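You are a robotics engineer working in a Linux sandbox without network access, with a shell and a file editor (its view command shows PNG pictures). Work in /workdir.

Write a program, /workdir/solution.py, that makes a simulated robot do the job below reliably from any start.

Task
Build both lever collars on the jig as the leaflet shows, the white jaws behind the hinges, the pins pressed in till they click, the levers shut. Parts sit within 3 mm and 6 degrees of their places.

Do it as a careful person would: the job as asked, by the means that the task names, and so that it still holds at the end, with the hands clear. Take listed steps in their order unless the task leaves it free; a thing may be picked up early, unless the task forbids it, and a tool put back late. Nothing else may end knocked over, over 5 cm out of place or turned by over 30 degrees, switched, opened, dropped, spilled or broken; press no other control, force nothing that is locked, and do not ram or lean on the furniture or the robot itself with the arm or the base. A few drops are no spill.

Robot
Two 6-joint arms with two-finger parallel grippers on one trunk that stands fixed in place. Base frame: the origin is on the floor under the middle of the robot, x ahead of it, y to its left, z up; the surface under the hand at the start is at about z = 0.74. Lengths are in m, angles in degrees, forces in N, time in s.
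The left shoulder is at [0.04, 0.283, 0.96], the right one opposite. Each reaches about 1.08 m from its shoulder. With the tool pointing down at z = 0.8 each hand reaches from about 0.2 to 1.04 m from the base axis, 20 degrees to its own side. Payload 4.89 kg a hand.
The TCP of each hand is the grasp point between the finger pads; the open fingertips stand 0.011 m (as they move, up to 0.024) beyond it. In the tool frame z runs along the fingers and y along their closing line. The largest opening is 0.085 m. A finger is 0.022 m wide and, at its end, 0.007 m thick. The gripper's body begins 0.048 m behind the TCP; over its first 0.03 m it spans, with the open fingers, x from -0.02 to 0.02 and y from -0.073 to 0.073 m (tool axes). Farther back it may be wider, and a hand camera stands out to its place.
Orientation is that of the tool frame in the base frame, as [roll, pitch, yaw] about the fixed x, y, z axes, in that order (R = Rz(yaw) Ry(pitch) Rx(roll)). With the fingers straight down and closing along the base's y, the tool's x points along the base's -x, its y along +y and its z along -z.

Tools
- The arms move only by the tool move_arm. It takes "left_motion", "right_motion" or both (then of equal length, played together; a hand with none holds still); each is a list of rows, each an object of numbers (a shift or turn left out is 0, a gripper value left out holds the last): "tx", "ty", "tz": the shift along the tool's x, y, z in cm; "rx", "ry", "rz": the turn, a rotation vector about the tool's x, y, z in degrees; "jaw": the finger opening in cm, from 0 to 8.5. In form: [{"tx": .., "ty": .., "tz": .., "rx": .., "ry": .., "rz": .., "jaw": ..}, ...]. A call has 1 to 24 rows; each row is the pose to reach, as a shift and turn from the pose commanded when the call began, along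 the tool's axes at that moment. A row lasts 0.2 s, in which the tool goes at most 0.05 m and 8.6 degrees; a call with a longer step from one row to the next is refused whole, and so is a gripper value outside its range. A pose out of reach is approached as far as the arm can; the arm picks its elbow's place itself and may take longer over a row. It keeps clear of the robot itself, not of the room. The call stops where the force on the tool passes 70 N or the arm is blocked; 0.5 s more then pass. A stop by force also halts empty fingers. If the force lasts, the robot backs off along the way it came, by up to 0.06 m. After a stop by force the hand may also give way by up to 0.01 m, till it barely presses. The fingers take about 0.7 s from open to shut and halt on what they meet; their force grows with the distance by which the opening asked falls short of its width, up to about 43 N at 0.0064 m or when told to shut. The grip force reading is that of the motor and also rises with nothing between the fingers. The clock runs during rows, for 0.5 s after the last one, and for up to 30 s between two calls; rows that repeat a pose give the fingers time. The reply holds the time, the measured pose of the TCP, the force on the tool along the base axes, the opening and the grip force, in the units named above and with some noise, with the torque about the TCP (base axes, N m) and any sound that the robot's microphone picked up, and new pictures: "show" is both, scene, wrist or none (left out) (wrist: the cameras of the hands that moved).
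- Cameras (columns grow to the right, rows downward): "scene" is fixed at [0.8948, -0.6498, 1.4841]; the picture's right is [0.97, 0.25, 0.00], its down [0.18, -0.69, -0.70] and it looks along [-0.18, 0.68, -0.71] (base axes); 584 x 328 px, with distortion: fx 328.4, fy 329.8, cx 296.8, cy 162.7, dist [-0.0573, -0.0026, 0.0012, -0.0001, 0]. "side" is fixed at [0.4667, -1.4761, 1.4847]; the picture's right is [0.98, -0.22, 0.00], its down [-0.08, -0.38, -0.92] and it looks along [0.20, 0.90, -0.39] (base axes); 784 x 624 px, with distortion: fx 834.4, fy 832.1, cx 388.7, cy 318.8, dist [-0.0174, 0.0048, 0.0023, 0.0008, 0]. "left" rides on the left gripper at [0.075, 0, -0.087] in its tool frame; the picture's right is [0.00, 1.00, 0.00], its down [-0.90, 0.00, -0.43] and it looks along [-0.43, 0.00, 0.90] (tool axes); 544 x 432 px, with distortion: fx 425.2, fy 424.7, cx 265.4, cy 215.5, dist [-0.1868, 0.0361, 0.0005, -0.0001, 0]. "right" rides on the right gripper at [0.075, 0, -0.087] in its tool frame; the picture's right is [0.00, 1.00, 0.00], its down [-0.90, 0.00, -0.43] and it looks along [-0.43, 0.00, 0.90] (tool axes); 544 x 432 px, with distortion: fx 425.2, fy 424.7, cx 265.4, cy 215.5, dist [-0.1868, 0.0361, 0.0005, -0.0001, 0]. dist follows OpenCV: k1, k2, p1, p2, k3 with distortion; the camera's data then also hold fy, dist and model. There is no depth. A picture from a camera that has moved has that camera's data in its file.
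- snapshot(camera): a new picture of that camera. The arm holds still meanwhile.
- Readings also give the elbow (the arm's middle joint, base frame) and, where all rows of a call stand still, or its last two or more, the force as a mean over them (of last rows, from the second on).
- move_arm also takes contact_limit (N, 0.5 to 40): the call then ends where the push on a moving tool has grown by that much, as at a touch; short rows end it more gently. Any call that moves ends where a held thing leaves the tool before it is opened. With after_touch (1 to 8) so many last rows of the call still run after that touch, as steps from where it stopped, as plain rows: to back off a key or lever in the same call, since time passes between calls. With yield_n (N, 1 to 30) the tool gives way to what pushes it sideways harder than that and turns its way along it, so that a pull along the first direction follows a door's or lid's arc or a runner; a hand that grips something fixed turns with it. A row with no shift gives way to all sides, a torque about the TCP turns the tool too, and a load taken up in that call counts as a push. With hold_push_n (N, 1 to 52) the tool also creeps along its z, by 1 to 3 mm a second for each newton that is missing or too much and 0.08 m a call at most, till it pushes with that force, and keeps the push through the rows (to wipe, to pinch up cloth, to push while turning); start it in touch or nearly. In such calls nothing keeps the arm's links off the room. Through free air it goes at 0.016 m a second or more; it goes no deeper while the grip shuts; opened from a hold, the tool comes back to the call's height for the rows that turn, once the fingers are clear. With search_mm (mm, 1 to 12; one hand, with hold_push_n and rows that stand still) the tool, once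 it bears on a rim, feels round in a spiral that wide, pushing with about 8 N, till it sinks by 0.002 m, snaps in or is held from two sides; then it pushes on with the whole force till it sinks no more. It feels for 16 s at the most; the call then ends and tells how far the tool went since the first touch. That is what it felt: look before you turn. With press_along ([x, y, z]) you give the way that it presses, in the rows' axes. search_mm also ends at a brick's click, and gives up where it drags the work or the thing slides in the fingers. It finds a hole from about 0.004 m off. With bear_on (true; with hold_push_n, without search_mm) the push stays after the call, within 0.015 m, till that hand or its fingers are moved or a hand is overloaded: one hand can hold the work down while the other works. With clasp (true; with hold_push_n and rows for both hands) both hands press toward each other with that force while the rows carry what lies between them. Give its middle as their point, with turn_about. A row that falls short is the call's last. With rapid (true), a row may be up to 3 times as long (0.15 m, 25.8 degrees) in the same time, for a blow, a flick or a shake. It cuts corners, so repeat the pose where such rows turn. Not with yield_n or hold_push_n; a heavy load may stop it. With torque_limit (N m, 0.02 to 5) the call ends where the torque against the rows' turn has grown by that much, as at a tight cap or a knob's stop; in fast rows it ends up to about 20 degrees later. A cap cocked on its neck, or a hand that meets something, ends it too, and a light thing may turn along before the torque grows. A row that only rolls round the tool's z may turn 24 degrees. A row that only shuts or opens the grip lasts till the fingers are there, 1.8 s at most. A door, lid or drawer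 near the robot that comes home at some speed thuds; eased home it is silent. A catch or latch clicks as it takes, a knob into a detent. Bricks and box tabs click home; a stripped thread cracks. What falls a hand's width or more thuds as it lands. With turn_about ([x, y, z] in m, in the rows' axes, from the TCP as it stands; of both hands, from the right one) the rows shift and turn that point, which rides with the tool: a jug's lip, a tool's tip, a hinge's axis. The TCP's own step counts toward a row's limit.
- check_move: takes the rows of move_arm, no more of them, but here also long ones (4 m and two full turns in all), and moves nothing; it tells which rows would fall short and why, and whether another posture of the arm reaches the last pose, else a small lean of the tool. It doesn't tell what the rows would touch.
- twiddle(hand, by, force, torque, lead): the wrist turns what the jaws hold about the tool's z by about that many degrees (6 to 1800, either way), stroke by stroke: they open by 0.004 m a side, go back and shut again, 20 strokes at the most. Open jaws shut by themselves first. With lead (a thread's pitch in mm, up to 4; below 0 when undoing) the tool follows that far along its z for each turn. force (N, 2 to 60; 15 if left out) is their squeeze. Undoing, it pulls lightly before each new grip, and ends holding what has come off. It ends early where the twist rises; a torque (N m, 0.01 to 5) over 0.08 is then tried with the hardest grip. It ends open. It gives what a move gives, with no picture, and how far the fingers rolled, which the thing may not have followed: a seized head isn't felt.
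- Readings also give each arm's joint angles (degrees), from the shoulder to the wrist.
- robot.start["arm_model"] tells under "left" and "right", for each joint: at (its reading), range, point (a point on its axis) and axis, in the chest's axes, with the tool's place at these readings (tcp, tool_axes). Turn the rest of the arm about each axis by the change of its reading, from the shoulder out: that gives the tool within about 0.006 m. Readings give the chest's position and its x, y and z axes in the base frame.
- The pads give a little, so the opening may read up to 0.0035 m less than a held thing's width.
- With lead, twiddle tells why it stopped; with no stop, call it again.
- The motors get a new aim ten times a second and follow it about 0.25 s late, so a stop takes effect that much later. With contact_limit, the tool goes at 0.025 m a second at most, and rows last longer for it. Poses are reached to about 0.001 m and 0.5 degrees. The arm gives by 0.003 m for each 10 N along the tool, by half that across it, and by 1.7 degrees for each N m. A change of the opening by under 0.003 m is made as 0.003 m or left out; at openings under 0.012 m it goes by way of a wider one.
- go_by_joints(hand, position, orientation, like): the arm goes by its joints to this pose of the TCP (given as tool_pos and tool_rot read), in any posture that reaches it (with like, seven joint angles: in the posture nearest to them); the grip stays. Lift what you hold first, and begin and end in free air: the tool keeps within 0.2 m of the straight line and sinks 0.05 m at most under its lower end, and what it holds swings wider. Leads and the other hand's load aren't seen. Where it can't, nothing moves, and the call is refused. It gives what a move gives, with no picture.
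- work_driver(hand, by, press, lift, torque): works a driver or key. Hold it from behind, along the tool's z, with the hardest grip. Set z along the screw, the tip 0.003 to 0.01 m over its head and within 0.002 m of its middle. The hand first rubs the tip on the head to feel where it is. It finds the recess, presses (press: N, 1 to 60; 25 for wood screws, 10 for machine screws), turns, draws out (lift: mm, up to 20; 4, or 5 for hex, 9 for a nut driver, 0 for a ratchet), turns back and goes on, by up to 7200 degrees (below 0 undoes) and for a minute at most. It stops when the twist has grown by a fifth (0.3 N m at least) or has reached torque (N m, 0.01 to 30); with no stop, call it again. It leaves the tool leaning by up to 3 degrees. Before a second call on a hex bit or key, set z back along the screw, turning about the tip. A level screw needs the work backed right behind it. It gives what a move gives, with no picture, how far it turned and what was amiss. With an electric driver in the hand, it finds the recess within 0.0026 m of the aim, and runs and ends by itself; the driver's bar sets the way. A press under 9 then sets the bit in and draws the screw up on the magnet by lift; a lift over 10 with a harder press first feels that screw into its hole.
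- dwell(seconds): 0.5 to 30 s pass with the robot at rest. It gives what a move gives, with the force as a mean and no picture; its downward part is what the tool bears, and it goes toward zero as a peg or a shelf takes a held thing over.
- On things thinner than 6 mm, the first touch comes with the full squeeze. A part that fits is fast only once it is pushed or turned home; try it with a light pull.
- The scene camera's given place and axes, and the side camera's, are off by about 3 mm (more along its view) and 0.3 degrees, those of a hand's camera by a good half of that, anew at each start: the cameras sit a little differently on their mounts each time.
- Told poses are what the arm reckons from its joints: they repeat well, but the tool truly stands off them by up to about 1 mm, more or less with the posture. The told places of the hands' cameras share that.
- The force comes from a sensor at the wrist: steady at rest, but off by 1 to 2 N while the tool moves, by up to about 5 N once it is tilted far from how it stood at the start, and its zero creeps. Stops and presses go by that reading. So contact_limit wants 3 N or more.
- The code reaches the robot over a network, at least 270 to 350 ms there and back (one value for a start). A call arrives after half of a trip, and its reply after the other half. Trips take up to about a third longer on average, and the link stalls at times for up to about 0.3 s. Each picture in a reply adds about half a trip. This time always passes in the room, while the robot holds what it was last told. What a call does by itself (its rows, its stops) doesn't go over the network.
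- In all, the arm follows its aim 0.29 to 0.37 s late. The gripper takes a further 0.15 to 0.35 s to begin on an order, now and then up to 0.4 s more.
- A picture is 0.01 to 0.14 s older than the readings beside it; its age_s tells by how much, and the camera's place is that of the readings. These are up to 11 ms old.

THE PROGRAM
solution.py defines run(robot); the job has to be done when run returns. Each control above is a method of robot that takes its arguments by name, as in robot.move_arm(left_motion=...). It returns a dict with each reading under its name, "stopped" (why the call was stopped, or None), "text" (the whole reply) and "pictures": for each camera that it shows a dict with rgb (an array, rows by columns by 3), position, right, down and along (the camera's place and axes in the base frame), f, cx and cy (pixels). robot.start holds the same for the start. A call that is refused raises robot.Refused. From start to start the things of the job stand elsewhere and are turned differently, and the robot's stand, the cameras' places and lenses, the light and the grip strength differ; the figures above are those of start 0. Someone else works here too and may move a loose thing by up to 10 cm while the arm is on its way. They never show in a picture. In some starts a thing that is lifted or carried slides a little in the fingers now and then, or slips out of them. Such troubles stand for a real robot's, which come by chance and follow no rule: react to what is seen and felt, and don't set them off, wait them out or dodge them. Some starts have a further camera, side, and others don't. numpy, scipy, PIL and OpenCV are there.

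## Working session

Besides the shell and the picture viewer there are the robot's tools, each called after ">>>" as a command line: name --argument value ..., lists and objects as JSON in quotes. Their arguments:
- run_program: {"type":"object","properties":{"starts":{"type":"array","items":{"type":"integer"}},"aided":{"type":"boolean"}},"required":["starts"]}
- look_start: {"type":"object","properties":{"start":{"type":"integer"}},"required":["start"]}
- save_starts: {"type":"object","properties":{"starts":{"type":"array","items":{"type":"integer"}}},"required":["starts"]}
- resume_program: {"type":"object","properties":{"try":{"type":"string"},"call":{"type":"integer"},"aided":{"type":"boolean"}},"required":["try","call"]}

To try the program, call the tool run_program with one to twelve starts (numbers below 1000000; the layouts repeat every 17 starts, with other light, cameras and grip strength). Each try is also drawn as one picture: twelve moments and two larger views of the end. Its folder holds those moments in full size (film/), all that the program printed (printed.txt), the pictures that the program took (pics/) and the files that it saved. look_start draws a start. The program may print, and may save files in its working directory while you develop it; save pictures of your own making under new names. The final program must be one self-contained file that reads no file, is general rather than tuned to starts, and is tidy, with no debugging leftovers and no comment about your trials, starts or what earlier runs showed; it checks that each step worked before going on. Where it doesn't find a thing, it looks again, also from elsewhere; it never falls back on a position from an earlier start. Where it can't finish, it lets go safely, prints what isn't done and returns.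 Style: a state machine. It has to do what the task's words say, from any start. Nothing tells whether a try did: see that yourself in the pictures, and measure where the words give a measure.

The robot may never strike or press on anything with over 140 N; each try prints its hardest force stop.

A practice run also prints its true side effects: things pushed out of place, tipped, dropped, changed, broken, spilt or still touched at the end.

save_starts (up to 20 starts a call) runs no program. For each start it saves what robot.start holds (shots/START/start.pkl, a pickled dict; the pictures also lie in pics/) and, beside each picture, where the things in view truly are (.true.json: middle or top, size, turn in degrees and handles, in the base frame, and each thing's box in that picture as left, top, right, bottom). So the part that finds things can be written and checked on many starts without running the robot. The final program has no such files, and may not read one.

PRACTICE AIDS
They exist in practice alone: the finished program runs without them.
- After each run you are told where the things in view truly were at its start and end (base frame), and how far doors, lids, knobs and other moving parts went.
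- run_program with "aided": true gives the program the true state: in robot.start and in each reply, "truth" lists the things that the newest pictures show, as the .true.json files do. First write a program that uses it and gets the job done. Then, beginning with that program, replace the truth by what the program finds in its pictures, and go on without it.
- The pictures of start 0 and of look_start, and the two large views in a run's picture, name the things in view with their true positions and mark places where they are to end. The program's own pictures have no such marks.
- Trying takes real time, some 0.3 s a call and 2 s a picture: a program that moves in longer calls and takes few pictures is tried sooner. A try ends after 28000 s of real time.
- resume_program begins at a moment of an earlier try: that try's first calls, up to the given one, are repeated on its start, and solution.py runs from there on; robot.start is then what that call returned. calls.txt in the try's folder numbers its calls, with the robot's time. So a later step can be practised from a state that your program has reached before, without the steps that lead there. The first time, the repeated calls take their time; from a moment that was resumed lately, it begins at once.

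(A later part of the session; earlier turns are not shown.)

View /workdir/runs/022_start107/film.png

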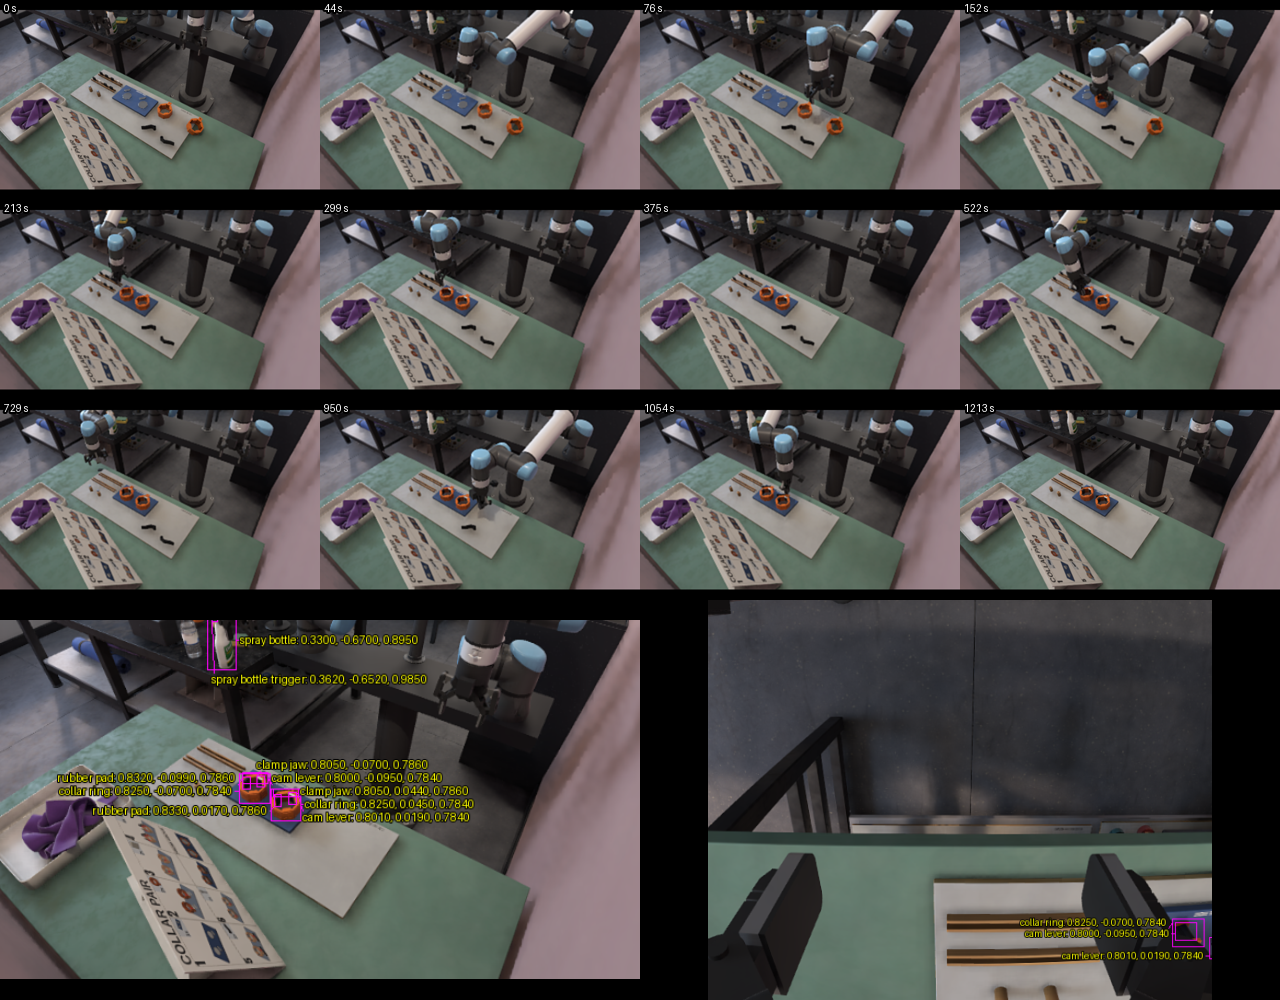

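```bash
cd /workdir; cat src/h_job.py
```

```text
# ----------------------------------------------------------------------------
# The job, as a state machine.
# ----------------------------------------------------------------------------

# How many parts there are of each kind, and at which end of the board they are looked for first.
STOCK = ((RING, 2, (0, 290)), (LEVER, 2, (0, 290)), (JAW, 2, (-56, -245)), (PAD, 6, (-56, -245)), (PIN, 2, (50, -235)))
LEVER_OPEN = turn(Z, -12)                        # how a lever stands until it is pinned
LEVER_BESIDE = shift(0.5, 19.5) @ turn(Z, -38)   # on the rib, before it slides between the lugs
# Heights over the seat: where a part enters, where it is surely in, where it is let go; and a step of search.
ENTRIES = {RING: (5, 2.7, -2, 1.4), PAD: (31, 25, 17, 0.7), JAW: (31, 25, 17, 0.7), PIN: (35, 23.5, 17, 1.3)}
BESIDE_HOLE = (-10.5, 0)                         # on the ring's top, from the hinge
SEARCH_PATTERN = np.r_[[(0, 0), (0, 0)], circle(1, 4), circle(1.7, 6, 45)]
SLIDE_GAPS = (0.55, 0.9, 0.3, 0.55, 1.2)         # between a sliding lever and the rib, try by try
PRESS_FORCES = {PIN: (15, 25, 35, 45, 52, 52), PAD: (8, 20), JAW: (8, 20)}
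LANE = 62.0                                      # from the rings' axes to where parts are carried past
TRIES_PER_STEP, MOST_TROUBLES = 10, 60


def raised(T, level):
    return shift(z=max(level - T[2, 3], 0)) @ T


def levelled(T, onto):
    """The pose T with the height and the tilt of `onto`."""
    return onto @ nudge(difference(onto, T) * (1, 1, 0, 0, 0, 1))


class Step:
    """One item of the leaflet: a part of some kind goes to its seat on the jig or on the ring of an earlier step.

    `after` are the steps that must be done first.  A step that `shuts` an earlier one turns that one's lever home.
    """

    def __init__(self, name, kind, local, on, after=(), shuts=None):
        self.name, self.kind, self.local, self.on, self.after, self.shuts = name, kind, local, on, after, shuts
        self.part, self.done, self.clicked, self.failures = None, False, False, 0

    @property
    def base(self):
        return self.on.part if isinstance(self.on, Step) else self.on

    @property
    def seat(self):
        return self.base.at @ self.local

    def error(self, at):
        """Shift and turn from the seat to a part's pose."""
        return min((difference(self.seat, at @ spin) for spin in self.kind.alike), key=lambda v: np.abs(v[3:]).sum())

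    def engaged(self, part):
        """Whether the part is in its seat already, so that it is to be set right there."""
        v = self.error(part.at)
        aside, above, tilt = {RING: (3, 2.5, 6), LEVER: (14, 3.5, 10), PIN: (2.5, 32, 9)}.get(self.kind, (2.5, 26, 9))
        return np.hypot(*v[:2]) < aside and -3.5 < v[2] < above and np.hypot(*v[3:5]) < tilt and -70 < v[5] < 15

    def sits(self):
        """Whether a ring or a lever is where the step is to bring it."""
        v = self.error(self.part.at)
        if self.kind is LEVER:
            return -2.5 < v[5] < 4.5 if self.shuts else np.hypot(*v[:2]) < 1.3 and -26 < v[5] < 4
        return np.hypot(*v[:2]) < 2 and abs(v[5]) < 1.8

    def doubt(self):
        """The steps on which this one builds are to be checked again."""
        for earlier in self.after:
            earlier.done = False

    def stations(self, part):
        if self.kind is LEVER:
            return [self.seat @ LEVER_OPEN] + [self.seat @ LEVER_BESIDE] * (not self.engaged(part))
        return [self.seat @ shift(z=max(ENTRIES[self.kind][2], 0))]


def leaflet(jig):
    rings = [Step(f"ring {k + 1}", RING, boss, jig) for k, boss in enumerate(BOSSES)]
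    jaws = [Step(f"jaw in {ring.name}", JAW, SLOTS[0], ring, [ring]) for ring in rings]
    pads = [Step(f"pad {k} in {ring.name}", PAD, SLOTS[k], ring, [ring]) for ring in rings for k in (1, 2, 3)]
    levers = [Step(f"lever of {ring.name}", LEVER, HINGE @ shift(z=LEDGE_HEIGHT), ring, [ring]) for ring in rings]
    pins = [Step(f"pin of {lever.on.name}", PIN, HINGE @ shift(z=1), lever.on, [lever.on, lever]) for lever in levers]
    shuts = [Step(f"shutting the {lever.name}", LEVER, lever.local, lever.on, [lever.on, lever, pin], lever)
             for lever, pin in zip(levers, pins)]
    return rings + jaws + pads + levers + pins + shuts


class Job:
    """Each state is a method that returns the next one."""

    def __init__(self, robot):
        self.link = Link(robot)
        self.hands = self.left, self.right = Hand(self.link, "left"), Hand(self.link, "right")
        self.world = self.step = self.leg = self.held = self.picked_at = self.origin = None
        self.hand, self.steps, self.troubles, self.inspections = self.right, [], 0, 0

    def run(self):
        state = self.find_jig
        while state:
            try:
                state = state()
            except (Trouble, ValueError, self.link.robot.Refused) as trouble:
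                print("trouble:", trouble)
                self.troubles += 1
                if self.step:
                    self.step.failures += 1
                state = self.recover if self.troubles < MOST_TROUBLES + 5 else None
        undone = [step.name for step in self.steps if not step.done] if self.steps else ["the whole job"]
        print("not done: " + ", ".join(undone) if undone else "both collars are built")

    # -- moving and looking ---------------------------------------------------

    def go(self, *goals, **options):
        stopped = self.hand.move(*goals, **options)
        self.check_hold(stopped)
        if stopped:
            raise Trouble(stopped)

    def feel(self, *goals, limit=4.0, step=2.0):
        """Goes slowly through the goals.  Tells whether a touch ended the move."""
        stopped = self.hand.move(*goals, step=step, swing=2.5, contact_limit=limit)
        self.check_hold(stopped)
        return bool(stopped)

    def check_hold(self, stopped):
        part = self.held
        if part and (self.hand.opening < self.leg.grip.width - 3.5 or "left the tool" in (stopped or "")):
            self.held = None
            part.ride(None)
            if np.hypot(*self.step.error(part.at)[:2]) < 15:
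                self.step.part = part    # it may have fallen into its seat
            else:
                part.lose(glimpsed=False)
            raise Trouble(f"the {part.kind.name} has left the fingers")

    def tool_for(self, at):
        """The tool's pose with the held part at this pose."""
        return at @ inv(self.held.local)

    def clear_level(self, tools, jaw=None):
        """The lowest height of the tool at which it passes over everything with these poses."""
        gripper = Gripper(*sorted((self.hand.opening, self.hand.opening if jaw is None else jaw)))
        points = np.r_[gripper.fingers, gripper.body]
        if self.held:
            points = np.r_[points, apply(self.held.local, self.held.kind.skin[::3])]
        relief, tools = Relief(self.world, self.held), np.array(tools)
        placed = carried(tools, points)
        rise = np.maximum(relief.rise(placed, 10) + (14 if self.held else 9),
                          relief.rise(Posture(self.hand, tools).joints, 60) + 65)
        if apart(tools[0], tools[-1])[0] > 40:    # things may have been moved meanwhile
            rise = np.maximum(rise, self.world.board.at[2, 3] + 50 - placed[..., 2].min(-1))
        return (tools[:, 2, 3] + rise).max()

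    def way_round(self, goal):
        """The stops by which a small held part passes beside the open rings instead of over them."""
        part, jig = self.held, self.world.jig.at
        start, end = (apply(inv(jig) @ T @ part.local, part.kind.middle)[:2] for T in (self.hand.aim, goal))
        axes = np.array(BOSSES)[:, :2, 3]
        gaps = np.linalg.norm(np.linspace(start, end, 60)[:, None] - axes, axis=-1)
        if np.all(gaps.min(0) > np.minimum(gaps[[0, -1]].min(0) - 3, 45)):
            return []
        lanes = axes[0, 0] + np.array([-LANE, LANE])
        for lane in sorted(lanes, key=lambda x: abs(x - end[0]) + 0.1 * abs(x - start[0])):
            ys = np.clip((start[1], end[1]), axes[1, 1] - LANE, axes[0, 1] + LANE)
            stops = [pose(jig[:3, :2] @ ((lane, y) - end)) @ goal for y in ys]
            if np.all(Posture(self.hand, shift(z=25) @ np.array(stops)).strain < 4):
                return stops
        return []

    def travel(self, goal, jaw=None):
        """Rises as far as needed, crosses over, and comes down to the goal."""
        hand = self.hand
        stops = (self.way_round(goal) if self.held and self.held.kind is not RING else []) + [goal]
        way = [T for A, B in zip([hand.aim] + stops, stops) for T in hand.between(A, B, 10, 4)]
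        level = self.clear_level([hand.aim] + way, jaw) if self.world else 950
        if level > hand.aim[2, 3] + 1:
            self.go(raised(hand.aim, level), step=25)
        for remaining in (stops, [goal], [goal]):
            self.go(*[raised(T, level) for T in remaining], jaw=jaw, step=30 if self.held else 45)
            if apart(hand.aim, raised(goal, level))[0] < 1.5:
                break
        if level > goal[2, 3] + 0.5:
            self.go(goal, step=15)
        hand.parked = False
        if np.any(np.array(apart(hand.aim, goal)) > (3, 1.5)):
            raise Trouble("the arm fell short")

    def park(self):
        if not self.hand.parked:
            self.travel(upright((520, 360 * self.hand.side, 1020)), 85)
            self.hand.parked = True

    def use(self, hand):
        """Only one hand is over the work at a time."""
        if hand is not self.hand:
            self.park()
            self.hand = hand

    def views_of(self, points, distance, count, hands=None, earlier=()):
        """Looks at these points from several sides, all with one hand."""
        points, views = np.reshape(points, (-1, 3)), []
        for _ in range(count):
            hand, tool = vantage(hands or self.hands, self.world, points, distance, [*earlier, *views])
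            self.use(hand)
            self.travel(tool, 85)
            views.append(hand.look())
            hands = [hand]
        return views

    def look_from_above(self, height=45):
        """Rises from where the tool is, opens the fingers and looks."""
        aim = self.hand.aim
        self.go(raised(aim, max(aim[2, 3] + height, self.clear_level([aim], 85))), step=15)
        return self.hand.look(85)

    def sight(self, part, views, spread, guess=None, reaches=(8, 5, 3, 2), axes=None):
        """Fits a part from a guess.  The gleam on a pin can mislead a wide search, so a narrow one is tried as well."""
        guess, others = part.at if guess is None else guess, self.world.things(part)
        return max((Sighting(part.kind, guess, views, others, spread, widths, axes)
                    for widths in [reaches] + [(2, 2)] * (part.kind is PIN)), key=lambda s: s.belief)

    def refresh_base(self, views):
        """Measures anew where the jig and the step's ring stand."""
        jig, base = self.world.jig, self.step.base
        for part in dict.fromkeys((jig, base)):
            spread = (2, 2, 0.4, 0.05, 0.05, 0.5 if part is jig else 4)
            sighting = self.sight(part, views, spread, reaches=(12, 7, 4, 2.5, 2))
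            if sighting.belief > 0.3:
                part.at = levelled(sighting.at, part.at)
            elif part is base and sighting.views:
                jig.lose()
                for step in self.step.after[:1]:
                    step.done = False
                raise Trouble(f"the {part.kind.name} is not where it was")

    def refresh_held(self, view):
        """Measures where the held part sits in the fingers, in which it may have slid."""
        part = self.held
        level = unit(cross(self.hand.tool[:3, 1], Z))
        turned = np.linalg.norm(cross(self.hand.tool[2, :3], self.picked_at[2, :3]))

        def fit(spread, slide=0.0, reaches=(6, 3, 2)):
            return self.sight(part, [view], spread, shift(z=-slide) @ part.at, reaches=reaches,
                              axes=np.c_[level, cross(Z, level), Z])

        if part.kind is PIN:    # reflections blur its width, and so its distance; its height is felt
            best = fit((0.4, 0.3 + 0.3 * turned, 2, 0.2 + 3 * turned, 0.3, 0.3), reaches=(10, 6, 3, 2))
            best.at = shift(z=part.middle[2] - apply(best.at, PIN.middle)[2]) @ best.at
        elif part.kind is LEVER:
            firm = fit((0.5 + turned, 0.3, 0.6, 0.2, 0.3 + turned, 1))
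            slid = fit((2.5 + turned, 0.3, 0.8, 0.2, 2.3 + turned, 1), reaches=(14, 9, 6, 3, 2))
            best = slid if slid.belief > firm.belief and apart(slid.at, part.at)[0] > 2 else firm
        else:
            best = max((fit((0.5 + turned, 0.3, 2, 0.2, 0.3 + turned, 0.3), slide) for slide in (0, 3.5, 7)),
                       key=lambda s: s.belief - 0.008 * apart(s.at, part.at)[0])
        if best.belief > 0.22:
            part.at = best.at

    def stand_on(self, height):
        """The held part has touched down on something at this height over its seat."""
        self.held.at = shift(z=height - self.step.error(self.held.at)[2]) @ self.held.at

    def let_go(self):
        part, self.held = self.held, None
        part.ride(None)
        self.hand.grip(self.leg.grip.opening)

    # -- states: getting to know the work place -------------------------------

    def find_jig(self):
        """Looks for the jig in the first pictures, and then from above, sweeping the table if need be."""
        for hand in self.hands:
            self.hand = hand
            self.park()
        first = sight_jig([View(picture) for picture in self.link.robot.start["pictures"].values()])
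        places = [(x, y) for x in (720, 860) for y in (-100, 150, -350, 400)]
        for x, y in ([first.at[:2, 3]] if first else []) + places:
            self.use(self.left if y > 100 else self.right)
            self.travel(upright((min(x - 110, 700), y, 1030)), 85)
            jig = sight_jig([self.hand.look()])
            if jig and jig.belief > 0.35 and jig.shown > 0.6:
                self.world = World(jig.at)
                self.steps = leaflet(self.world.jig)
                return self.survey
        return self.finish

    def survey(self):
        """Calibrates both hand cameras on the jig, and looks over both ends of the board."""
        world, views = self.world, {}
        for hand in (self.right, self.left):
            hand.mount = np.zeros(6)
            near = self.views_of(apply(world.jig.at, (0, 25 * hand.side, 0)), 210, 3, [hand])
            hand.mount, world.jig.at, score = calibrate(near, world.jig.at, [])
            if score < 0.45:
                raise Trouble("the jig can't be measured")
            places = apply(world.board.at, [(0, -245, 0)] if hand is self.right else [(0, 210, 0), (0, 370, 0)])
            views[hand] = [view for place in places for view in self.views_of(place, 320, 2, [hand])]
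        world.board.at = world.jig.at @ inv(JIG_ON_BOARD)
        board = self.sight(world.board, views[self.right] + views[self.left], (5, 5, 0.2, 0.02, 0.02, 2))
< truncated lines 299-432 >
...  if part.kind in (PAD, JAW):
            turned = self.sight(part, views, spread, sighting.at @ part.kind.rivals[0], reaches=(4, 2))
            sighting = turned if turned.belief > sighting.belief + 0.15 and abs(part.at[2, 2]) > 0.9 else sighting
        if sighting.belief < 0.25:
            part.lose(glimpsed=False)
            raise Trouble(f"the {part.kind.name} is not where it was")
        change, part.at = apart(part.at, sighting.at), sighting.at
        return self.pick if change[0] < 4 and change[1] < 10 else self.plan

    def pick(self):
        """Comes down round the part and grips it.  For a low grip the fingers first feel for the ground."""
        leg, part, hand = self.leg, self.leg.part, self.hand
        tool = part.at @ leg.spin @ leg.tool
        closing = tool[:3, 1]
        up = unit(Z - closing * closing[2])
        top = np.max(apply(part.at, part.shape.corners) @ up)
        fingers = apply(tool, leg.grip.gripper.fingers)
        over = max(top - fingers.dot(up).min() + 4, 8)
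        low = leg.grip.opening < 25 and np.min(fingers[:, 2] - self.world.level(fingers)) < 1.5
        self.go(pose(up * max(hand.aim[2, 3] - tool[2, 3], over)) @ tool, jaw=leg.grip.opening)
        touched = (self.feel(pose(up * over) @ tool, limit=5, step=5)
                   or self.feel(pose(up * -3.5 * low) @ tool, step=1.5 if low else 3))
        if touched and apart(hand.tool, tool)[0] < 2.5 + low:
            self.go(shift(z=0.4 if low else 0.7) @ hand.tool)
        elif touched:
            part.lose()
            raise Trouble(f"the fingers met something on the way to the {part.kind.name}")
        if abs(hand.grip(0) - leg.grip.width) > 3:
            hand.grip(leg.grip.opening)
            part.lose()
            raise Trouble(f"the fingers missed the {part.kind.name}")
        part.at = shift(z=(hand.tool[2, 3] - tool[2, 3]) * (low and touched)) @ part.at @ leg.spin
        self.held, self.picked_at, self.origin = part, hand.tool, part.at
        part.ride(hand)
        part.local[1, 3] = inv(leg.tool)[1, 3]
        if part is self.step.part:
            return self.align
        if part.kind is PIN and part.at[2, 2] > 0.8:
            self.go(pose(15 * part.at[:3, 2]) @ hand.aim, step=8)
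        return self.set_down if leg.via is not None else self.slide_in if part.kind is LEVER else self.insert

    def set_down(self):
        """Stands the part where it can be taken in a better way."""
        part, via = self.held, self.leg.via
        self.travel(self.tool_for(shift(z=14) @ via))
        self.refresh_held(self.hand.look())
        self.go(self.tool_for(shift(z=8) @ via))
        if self.feel(self.tool_for(shift(z=-6) @ via), limit=3.5, step=1.5):
            self.go(shift(z=0.3) @ self.hand.tool)
        self.let_go()
        self.step.failures += 0.5
        sighting = self.sight(part, [self.look_from_above()], UPRIGHT, via, reaches=(12, 7, 4, 2))
        part.at = sighting.at
        if sighting.belief < 0.45:
            part.lose()
        return self.locate

    def insert(self):
        """Lowers a ring, pad, jaw or pin straight into its seat, trying round about if it is blocked."""
        step, part = self.step, self.held
        mouth, inside, release, pitch = ENTRIES[part.kind]

        def tool_at(height, offset=(0, 0)):
            return self.tool_for(step.seat @ shift(*offset, height) @ self.leg.goal_spin)

        self.travel(tool_at(mouth + 12))
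        if part.kind is PIN:    # a touch on the ring's top tells how far the point reaches
            self.go(tool_at(mouth + 7, BESIDE_HOLE), step=8)
            if self.feel(tool_at(mouth - 7, BESIDE_HOLE), limit=3.5, step=1.2):
                self.stand_on(mouth)
            self.go(tool_at(mouth + 4, BESIDE_HOLE), tool_at(mouth + 12), step=8)
        for attempt, offset in enumerate(pitch * SEARCH_PATTERN):
            if attempt in (0, 1, 6):
                view = self.hand.look()
                self.refresh_base([view])
                self.refresh_held(view)
            self.go(tool_at(mouth + 4, offset), step=8)
            touched = self.feel(tool_at(release, offset), limit=5)
            if touched and part.kind is PIN and inside < step.error(part.at)[2] < mouth - 3:
                self.feel(tool_at(release, offset), limit=9)
            height = step.error(part.at)[2]
            if height < inside:
                break
            if touched and (0 if part.kind is PIN else -3) < height - mouth < 6:
                self.stand_on(mouth)
            self.go(tool_at(mouth + 4, offset), step=8)
        else:
            step.doubt()
            raise Trouble(f"the {part.kind.name} doesn't go in")
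        if touched and part.kind is RING:
            self.go(shift(z=0.3) @ self.hand.tool)
        self.let_go()
        step.part = part
        return self.check

    def slide_in(self):
        """Stands a lever's barrel on the rib, which is as high as the lower lug, and slides it between the lugs."""
        step, part = self.step, self.held

        def tool_at(place, height):
            return self.tool_for(step.seat @ shift(z=height) @ place)

        outside = shift(8, 6) @ LEVER_BESIDE
        way = [LEVER_BESIDE @ nudge(t * difference(LEVER_BESIDE, LEVER_OPEN)) for t in np.linspace(0, 1, 4)]
        self.travel(tool_at(outside, 6))
        for gap in SLIDE_GAPS:
            view = self.hand.look()
            self.refresh_base([view])
            self.refresh_held(view)
            self.go(tool_at(outside, 4.5), tool_at(LEVER_BESIDE, 4.5), step=5)
            if self.feel(tool_at(LEVER_BESIDE, -8), limit=3.5, step=0.8):
                self.stand_on(0)
                self.go(tool_at(LEVER_BESIDE, gap))
                path = [tool_at(place, gap) for place in way]
                self.feel(*path[1:], limit=3.5)
                self.refresh_base([self.hand.look()])
                if np.hypot(*step.error(part.at)[:2]) < 4:
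                    return self.align
                self.feel(path[0], limit=6)
            self.go(tool_at(outside, 6), step=5)
        raise Trouble("the lever doesn't go between the lugs")

    def align(self):
        """Sets a held ring right on its boss, or a held lever under the pin's hole, and lets it go."""
        step, part = self.step, self.held
        goal = LEVER_OPEN if part.kind is LEVER else np.eye(4)
        if part is step.part:
            view = self.hand.look()
            self.refresh_base([view])
            self.refresh_held(view)
        for _ in range(3):
            now = levelled(part.at, step.seat)
            if np.all(np.array(apart(now, step.seat @ goal)) < (0.6, 1.5)):
                break
            self.feel(step.seat @ goal @ inv(now) @ self.hand.tool, limit=3.5, step=1)
            self.refresh_base([self.hand.look()])
        self.let_go()
        step.part = part
        return self.check

    # -- states: checking, pressing, shutting ---------------------------------

    def measure(self, step, views):
        """Tells whether a step's part is seen in its seat, and takes note of how it lies there."""
        part, at = step.part, step.seat
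        if part.kind in (PAD, JAW):
            others = self.world.things(part)
            seen = any(slot_filled(Thing(part.shape, at @ shift(-play)), views, others) for play in (0, 1.5))
        elif part.kind is PIN:
            best = max((self.sight(part, views, (0.5, 0.5, 2, 1, 1, 0.05), at @ shift(z=height), reaches=(5, 3, 2))
                        for height in range(0, 31, 6)), key=lambda s: s.belief)
            seen, at = best.belief > 0.17, best.at
        else:
            guesses = [at @ turn(Z, -angle) for angle in (0, 12, 24, 36)] if step.shuts else [levelled(part.at, at)]
            play = 0.5 if step.shuts else 2
            best = max((self.sight(part, views, (play, play, 0.3, 0.3, 0.3, 5), guess, reaches=(10, 6, 3, 2))
                        for guess in guesses), key=lambda s: s.belief)
            seen, at = best.belief > 0.25, levelled(best.at, at)
        if seen:
            part.at = at
            part.ride(step.base)
        return seen

    def check(self):
        """Looks at the part that has just been let go."""
        views = [self.look_from_above()]
        self.refresh_base(views)
        return self.verdict if self.measure(self.step, views) else self.check_again

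    def check_again(self):
        """Looks at the step's seat from two sides."""
        step, part = self.step, self.step.part
        skin = part.kind.skin[part.kind.skin[:, 2] > part.kind.skin[:, 2].max() - 1]
        views = self.views_of(apply(step.seat, skin[::len(skin) // 12]), 190, 2)
        self.refresh_base(views)
        if self.measure(step, views) and step.engaged(part):
            return self.verdict
        if step.shuts:
            raise Trouble("the pinned lever can't be seen")
        self.give_up_on(part)

    def give_up_on(self, part):
        """A part is not in its seat after all, and has to be found and fitted anew."""
        for step in self.steps:
            if step.part is part:
                step.part, step.done, step.clicked = None, False, False
                step.doubt()
        part.ride(None)
        part.lose(glimpsed=False)
        raise Trouble(f"the {part.kind.name} is not in its seat")

    def verdict(self):
        """Decides what a part that has been seen in its seat still needs."""
        step = self.step
        if step.kind in PRESS_FORCES:
            return self.press
        step.done = step.sits()
        step.failures += not step.done
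        if step.done or step.failures >= TRIES_PER_STEP:
            return self.choose
        return self.shut if step.shuts else self.plan

    def press(self):
        """Feels with the closed fingertips how far a pin, pad or jaw is in, and presses it home."""
        step, part, is_pin = self.step, self.step.part, self.step.kind is PIN
        top = step.seat @ shift(z=part.shape.corners[:, 2].max() + fingertip(0))
        tools = np.array([top @ turn(Z, yaw) @ DOWN for yaw in range(0, 360, 30 if is_pin else 180)])
        hand, k = easiest(self.hands, shift(z=3) @ tools, SHUT_GRIPPER, Relief(self.world, part))
        self.use(hand)
        home = tools[k]
        self.travel(shift(z=36 if is_pin else 24) @ home, 0)
        hand.grip(0)
        touched = self.feel(shift(z=-4 if is_pin else 1.2) @ home, step=3)
        for force in PRESS_FORCES[part.kind]:
            if not touched or (hand.tool[2, 3] < home[2, 3] + 1.8 and (step.clicked or not is_pin)):
                break
            step.clicked |= "heard" in hand.play([hand.aim] * 8, hold_push_n=force)["text"]
        proud = hand.tool[2, 3] - home[2, 3]
        self.go(shift(z=25 if touched else 5) @ hand.aim, step=12)
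        if is_pin and not touched:
            self.give_up_on(part)
        if touched and proud > 2:
            raise Trouble(f"the {part.kind.name} doesn't go home")
        part.at, step.done = step.seat, is_pin
        return self.choose if is_pin else self.square

    def square(self):
        """Pushes a pad or jaw flat against the back of its slot with the side of the closed fingers."""
        step = self.step
        turned = pose(axes=(inv(step.seat) @ self.hand.aim)[:3, :3])
        against = step.seat @ shift(-3.2 - 11, 0, 8 + fingertip(0)) @ turned
        before = pose(-7 * step.seat[:3, 0]) @ against
        self.go(raised(before, self.hand.aim[2, 3]), step=10)
        if not self.feel(before, step=4):
            self.feel(against, limit=3, step=1.5)
        self.go(raised(before, self.hand.aim[2, 3]), shift(z=35) @ before, step=10)
        step.done = True
        return self.choose

    def shut(self):
        """Swings a pinned lever home with the side of the closed fingers."""
        step, part = self.step, self.step.part

        def sweep(side, margin=7):
            """The tool's poses on the way, with its x along or against the lever's outward normal."""
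            finger = shift(-28.5, 50.6, 12) @ turn(Z, 37) @ shift(11, 0, fingertip(0)) @ turn(Z, 90 + 90 * side) @ DOWN
            angles = np.linspace(min(step.error(part.at)[5], 0) - margin, min(step.failures - 0.7, 3), 5)
            return [step.seat @ turn(Z, angle) @ finger for angle in angles]

        hand, k = easiest(self.hands, [sweep(side) for side in (1, -1)], SHUT_GRIPPER, Relief(self.world, part))
        self.use(hand)
        self.travel(shift(z=50) @ sweep((1, -1)[k])[0], 85)
        views = [hand.look()]
        self.refresh_base(views)
        if not self.measure(step, views):
            return self.check_again
        path = sweep((1, -1)[k])
        self.go(shift(z=50) @ path[0], jaw=0)
        hand.grip(0)
        if self.feel(path[0], step=4):
            raise Trouble("the fingers met something beside the lever")
        self.feel(*path[1:], limit=3.5)
        self.go(path[1], step=5)
        return self.check

    def inspect(self):
        """Looks both collars over, and takes up again what is amiss."""
        self.inspections += 1
        if self.inspections > 3:
            return self.finish
        amiss = []
        for ring in (step for step in self.steps if step.kind is RING and step.done):
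            self.step = ring
            views = self.views_of(apply(ring.seat, (15, 10, 25)), 220, 3)
            self.refresh_base(views)
            amiss += [step for step in self.steps if ring in (step, step.on) and step.done
                      and (step.kind is not LEVER or step.shuts)
                      and not (self.measure(step, views) and (step.kind in PRESS_FORCES or step.sits()))]
        for step in amiss:
            print("amiss:", step.name)
            step.done = False
        return self.choose if amiss else self.finish

    # -- states: getting out of trouble, and ending ---------------------------

    def recover(self):
        """Frees the hand: a held part is left in its seat, or put back, or lowered where it is."""
        part, hand = self.held, self.hand
        hand.aim = hand.tool
        if part and not self.step.engaged(part):
            if self.leg.via is not self.origin:
                self.leg.via = self.origin
                return self.set_down
            self.feel(shift(z=self.world.table - apply(part.at, part.shape.corners)[:, 2].min()) @ hand.aim, step=4)
        if part:
            self.let_go()
            part.lose()
        if self.world:
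            self.go(raised(hand.aim, self.clear_level([hand.aim], 85)), step=12)
        if self.troubles >= MOST_TROUBLES:
            return self.finish
        return self.find_jig if not self.world else self.locate if self.world.parts else self.survey

    def finish(self):
        """Takes both hands clear of the work."""
        self.step = None
        for hand in (self.hand, *self.hands):
            self.hand = hand
            self.park()


def run(robot):
    Job(robot).run()
```

```bash
cd /workdir; sed -n 296,436p src/h_job.py
```

```text
            views[hand] = [view for place in places for view in self.views_of(place, 320, 2, [hand])]
        world.board.at = world.jig.at @ inv(JIG_ON_BOARD)
        board = self.sight(world.board, views[self.right] + views[self.left], (5, 5, 0.2, 0.02, 0.02, 2))
        world.board.at = plumb(board.at)
        world.parts = []
        for place in RACK_PLACES:
            self.add([PAD, JAW], world.board.at @ place, views[self.right], (1.5, 4, 0.3, 0.05, 0.05, 2))
        for x, y in HOLDERS:
            self.add([PIN], world.board.at @ shift(x, y), views[self.right], (1, 1, 0.3, 0.05, 0.05, 0.05))
        unsure = []
        for kind, count, home in STOCK:
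            for _ in range(count - sum(part.kind is kind for part in world.parts)):
                part = Part(kind, world.board.at @ shift(*home), known=False)
                world.parts.append(part)
                sighting = search(world, kind, views[self.left], part.middle, 250) if home[1] > 0 else None
                if sighting:
                    part.at, part.known = sighting.at, True
                    if sighting.belief < 0.5 or sighting.at[2, 2] < 0.999:
                        unsure.append(part)
        for part in unsure:
            part.lose()
        return self.locate

    def add(self, kinds, at, views, spread):
        """Takes note of the part that stands at this place of a rack or holder, if one does."""
        others = self.world.things()
        best = max((Sighting(kind, at, views, others, spread, (5, 3, 2)) for kind in kinds), key=lambda s: s.belief)
        if best.belief > 0.2:
            self.world.parts.append(Part(best.kind, best.at))

    def locate(self):
        """Finds the jig and every part whose place isn't known."""
        world = self.world
        if not world.jig.known:
            self.find_jig_again()
        for part in list(world.parts):
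            if not part.known and not self.hunt(part):
                print(f"a {part.kind.name} can't be found")
                world.parts.remove(part)
        return self.choose

    def find_jig_again(self):
        """Looks for the jig, with all that is on it, where it was and wherever something blue is seen."""
        world, jig, earlier = self.world, self.world.jig, []
        last = jig.at
        for distance in (300, 380, 450):
            views = self.views_of(last[:3, 3], distance, 2, earlier=earlier)
            earlier += views
            for guess in [last] + [levelled(at, last) for view in views for at in jig_guesses(view)]:
                jig.at = guess
                riders = [part for part in world.parts if part.base]
                sighting = Sighting(JIG, guess, views, riders, (15, 15, 0.3, 0.05, 0.05, 8), (14, 9, 5, 3))
                if sighting.belief > 0.4 and sighting.shown > 0.5:
                    jig.at, jig.known = levelled(sighting.at, last), True
                    return
            jig.at = last
        raise Trouble("the jig can't be seen")

    def hunt(self, part):
        """Looks for a part ever farther from where it was, and makes sure of it from close by."""
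        world, kind, last = self.world, part.kind, part.middle * (1, 1, 0) + (0, 0, self.world.board.at[2, 3])
        far = 340 if kind in (RING, LEVER) else 270
        around = [last + 170 * flat(angle) for angle in range(90, 450, 60)]
        board = sorted(apply(world.board.at, spread_over((-80, -400, 0), (80, 400, 0), (2, 5, 1))),
                       key=lambda p: np.linalg.norm(p - last))
        if part.glimpsed and self.examine(part):
            return True
        elsewhere, earlier = [(p, far) for p in around + board if world.in_work_area(p)], []
        for centre, distance in [(last, far), (last, 0.75 * far)] + elsewhere:
            try:
                views = self.views_of(centre, distance, 2, earlier=earlier[-2:])
            except Trouble:
                continue
            earlier += views
            sighting = search(world, kind, views, centre, 0.5 * distance)
            if sighting:
                part.at = sighting.at
                if self.examine(part):
                    return True
        return False

    def examine(self, part):
        """Looks at a glimpsed part from three sides.  Tells whether it is there."""
        part.glimpsed = False
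        points = apply(part.at, part.kind.skin[::len(part.kind.skin) // 25])
        views = self.views_of(points, 150 + part.kind.radius, 3)
        sighting = search(self.world, part.kind, views, part.middle, 25, [part.at])
        if sighting:
            part.at, part.known = sighting.at, True
        return part.known

    # -- states: fitting one part ---------------------------------------------

    def choose(self):
        """Takes the next step of the leaflet that can be done."""
        def possible(step):
            return (not step.done and step.failures < TRIES_PER_STEP and all(s.done for s in step.after)
                    and (step.shuts or step.part or self.loose(step.kind)))

        self.step = step = next(filter(possible, self.steps), None)
        if not step:
            return self.inspect
        print("step:", step.name)
        if step.shuts:
            step.part = step.shuts.part
            return self.shut
        step.part = step.part or next(filter(step.engaged, self.loose(step.kind)), None)
        return self.check_again if step.part else self.plan

    def loose(self, kind):
        return [p for p in self.world.parts if p.kind is kind and not any(step.part is p for step in self.steps)]

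    def plan(self):
        """Chooses the part, the hand and the grasp; after failures it tries other ways."""
        step = self.step
        parts = [step.part] if step.part else self.loose(step.kind)
        whim = 0.7 * max(step.failures - 1, 0)
        legs = [Leg(self.world, self.hands, part, step.stations(part), whim=whim) for part in parts]
        self.leg = min(legs, key=lambda leg: leg.cost + np.linalg.norm(leg.part.middle - step.seat[:3, 3]) / 300)
        if self.leg.cost > REGRASP + 4 and not step.engaged(self.leg.part):
            self.leg = min((Leg(self.world, self.hands, part, step.stations(part), True, whim) for part in parts[:2]),
                           key=lambda leg: leg.cost)
        if not np.isfinite(self.leg.cost):
            self.leg.part.lose()
            raise Trouble(f"no way to take the {step.kind.name}")
        return self.approach

    def approach(self):
        """Hovers over the part and measures its place once more."""
        leg, part = self.leg, self.leg.part
        self.use(leg.hand)
        tool = part.at @ leg.spin @ leg.tool
        self.travel(raised(tool, max(tool[2, 3] + 50, self.clear_level([tool], 85))), 85)
        round_from_above = part.kind is PIN and part.at[2, 2] > 0.99
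        views, spread = [self.hand.look()], (2, 2, 0.3, 0.2, 0.2, 0.05 if round_from_above else 4)
        sighting = self.sight(part, views, spread, reaches=(10, 6, 3, 2))
        if part.kind in (PAD, JAW):
            turned = self.sight(part, views, spread, sighting.at @ part.kind.rivals[0], reaches=(4, 2))
            sighting = turned if turned.belief > sighting.belief + 0.15 and abs(part.at[2, 2]) > 0.9 else sighting
        if sighting.belief < 0.25:
            part.lose(glimpsed=False)
```

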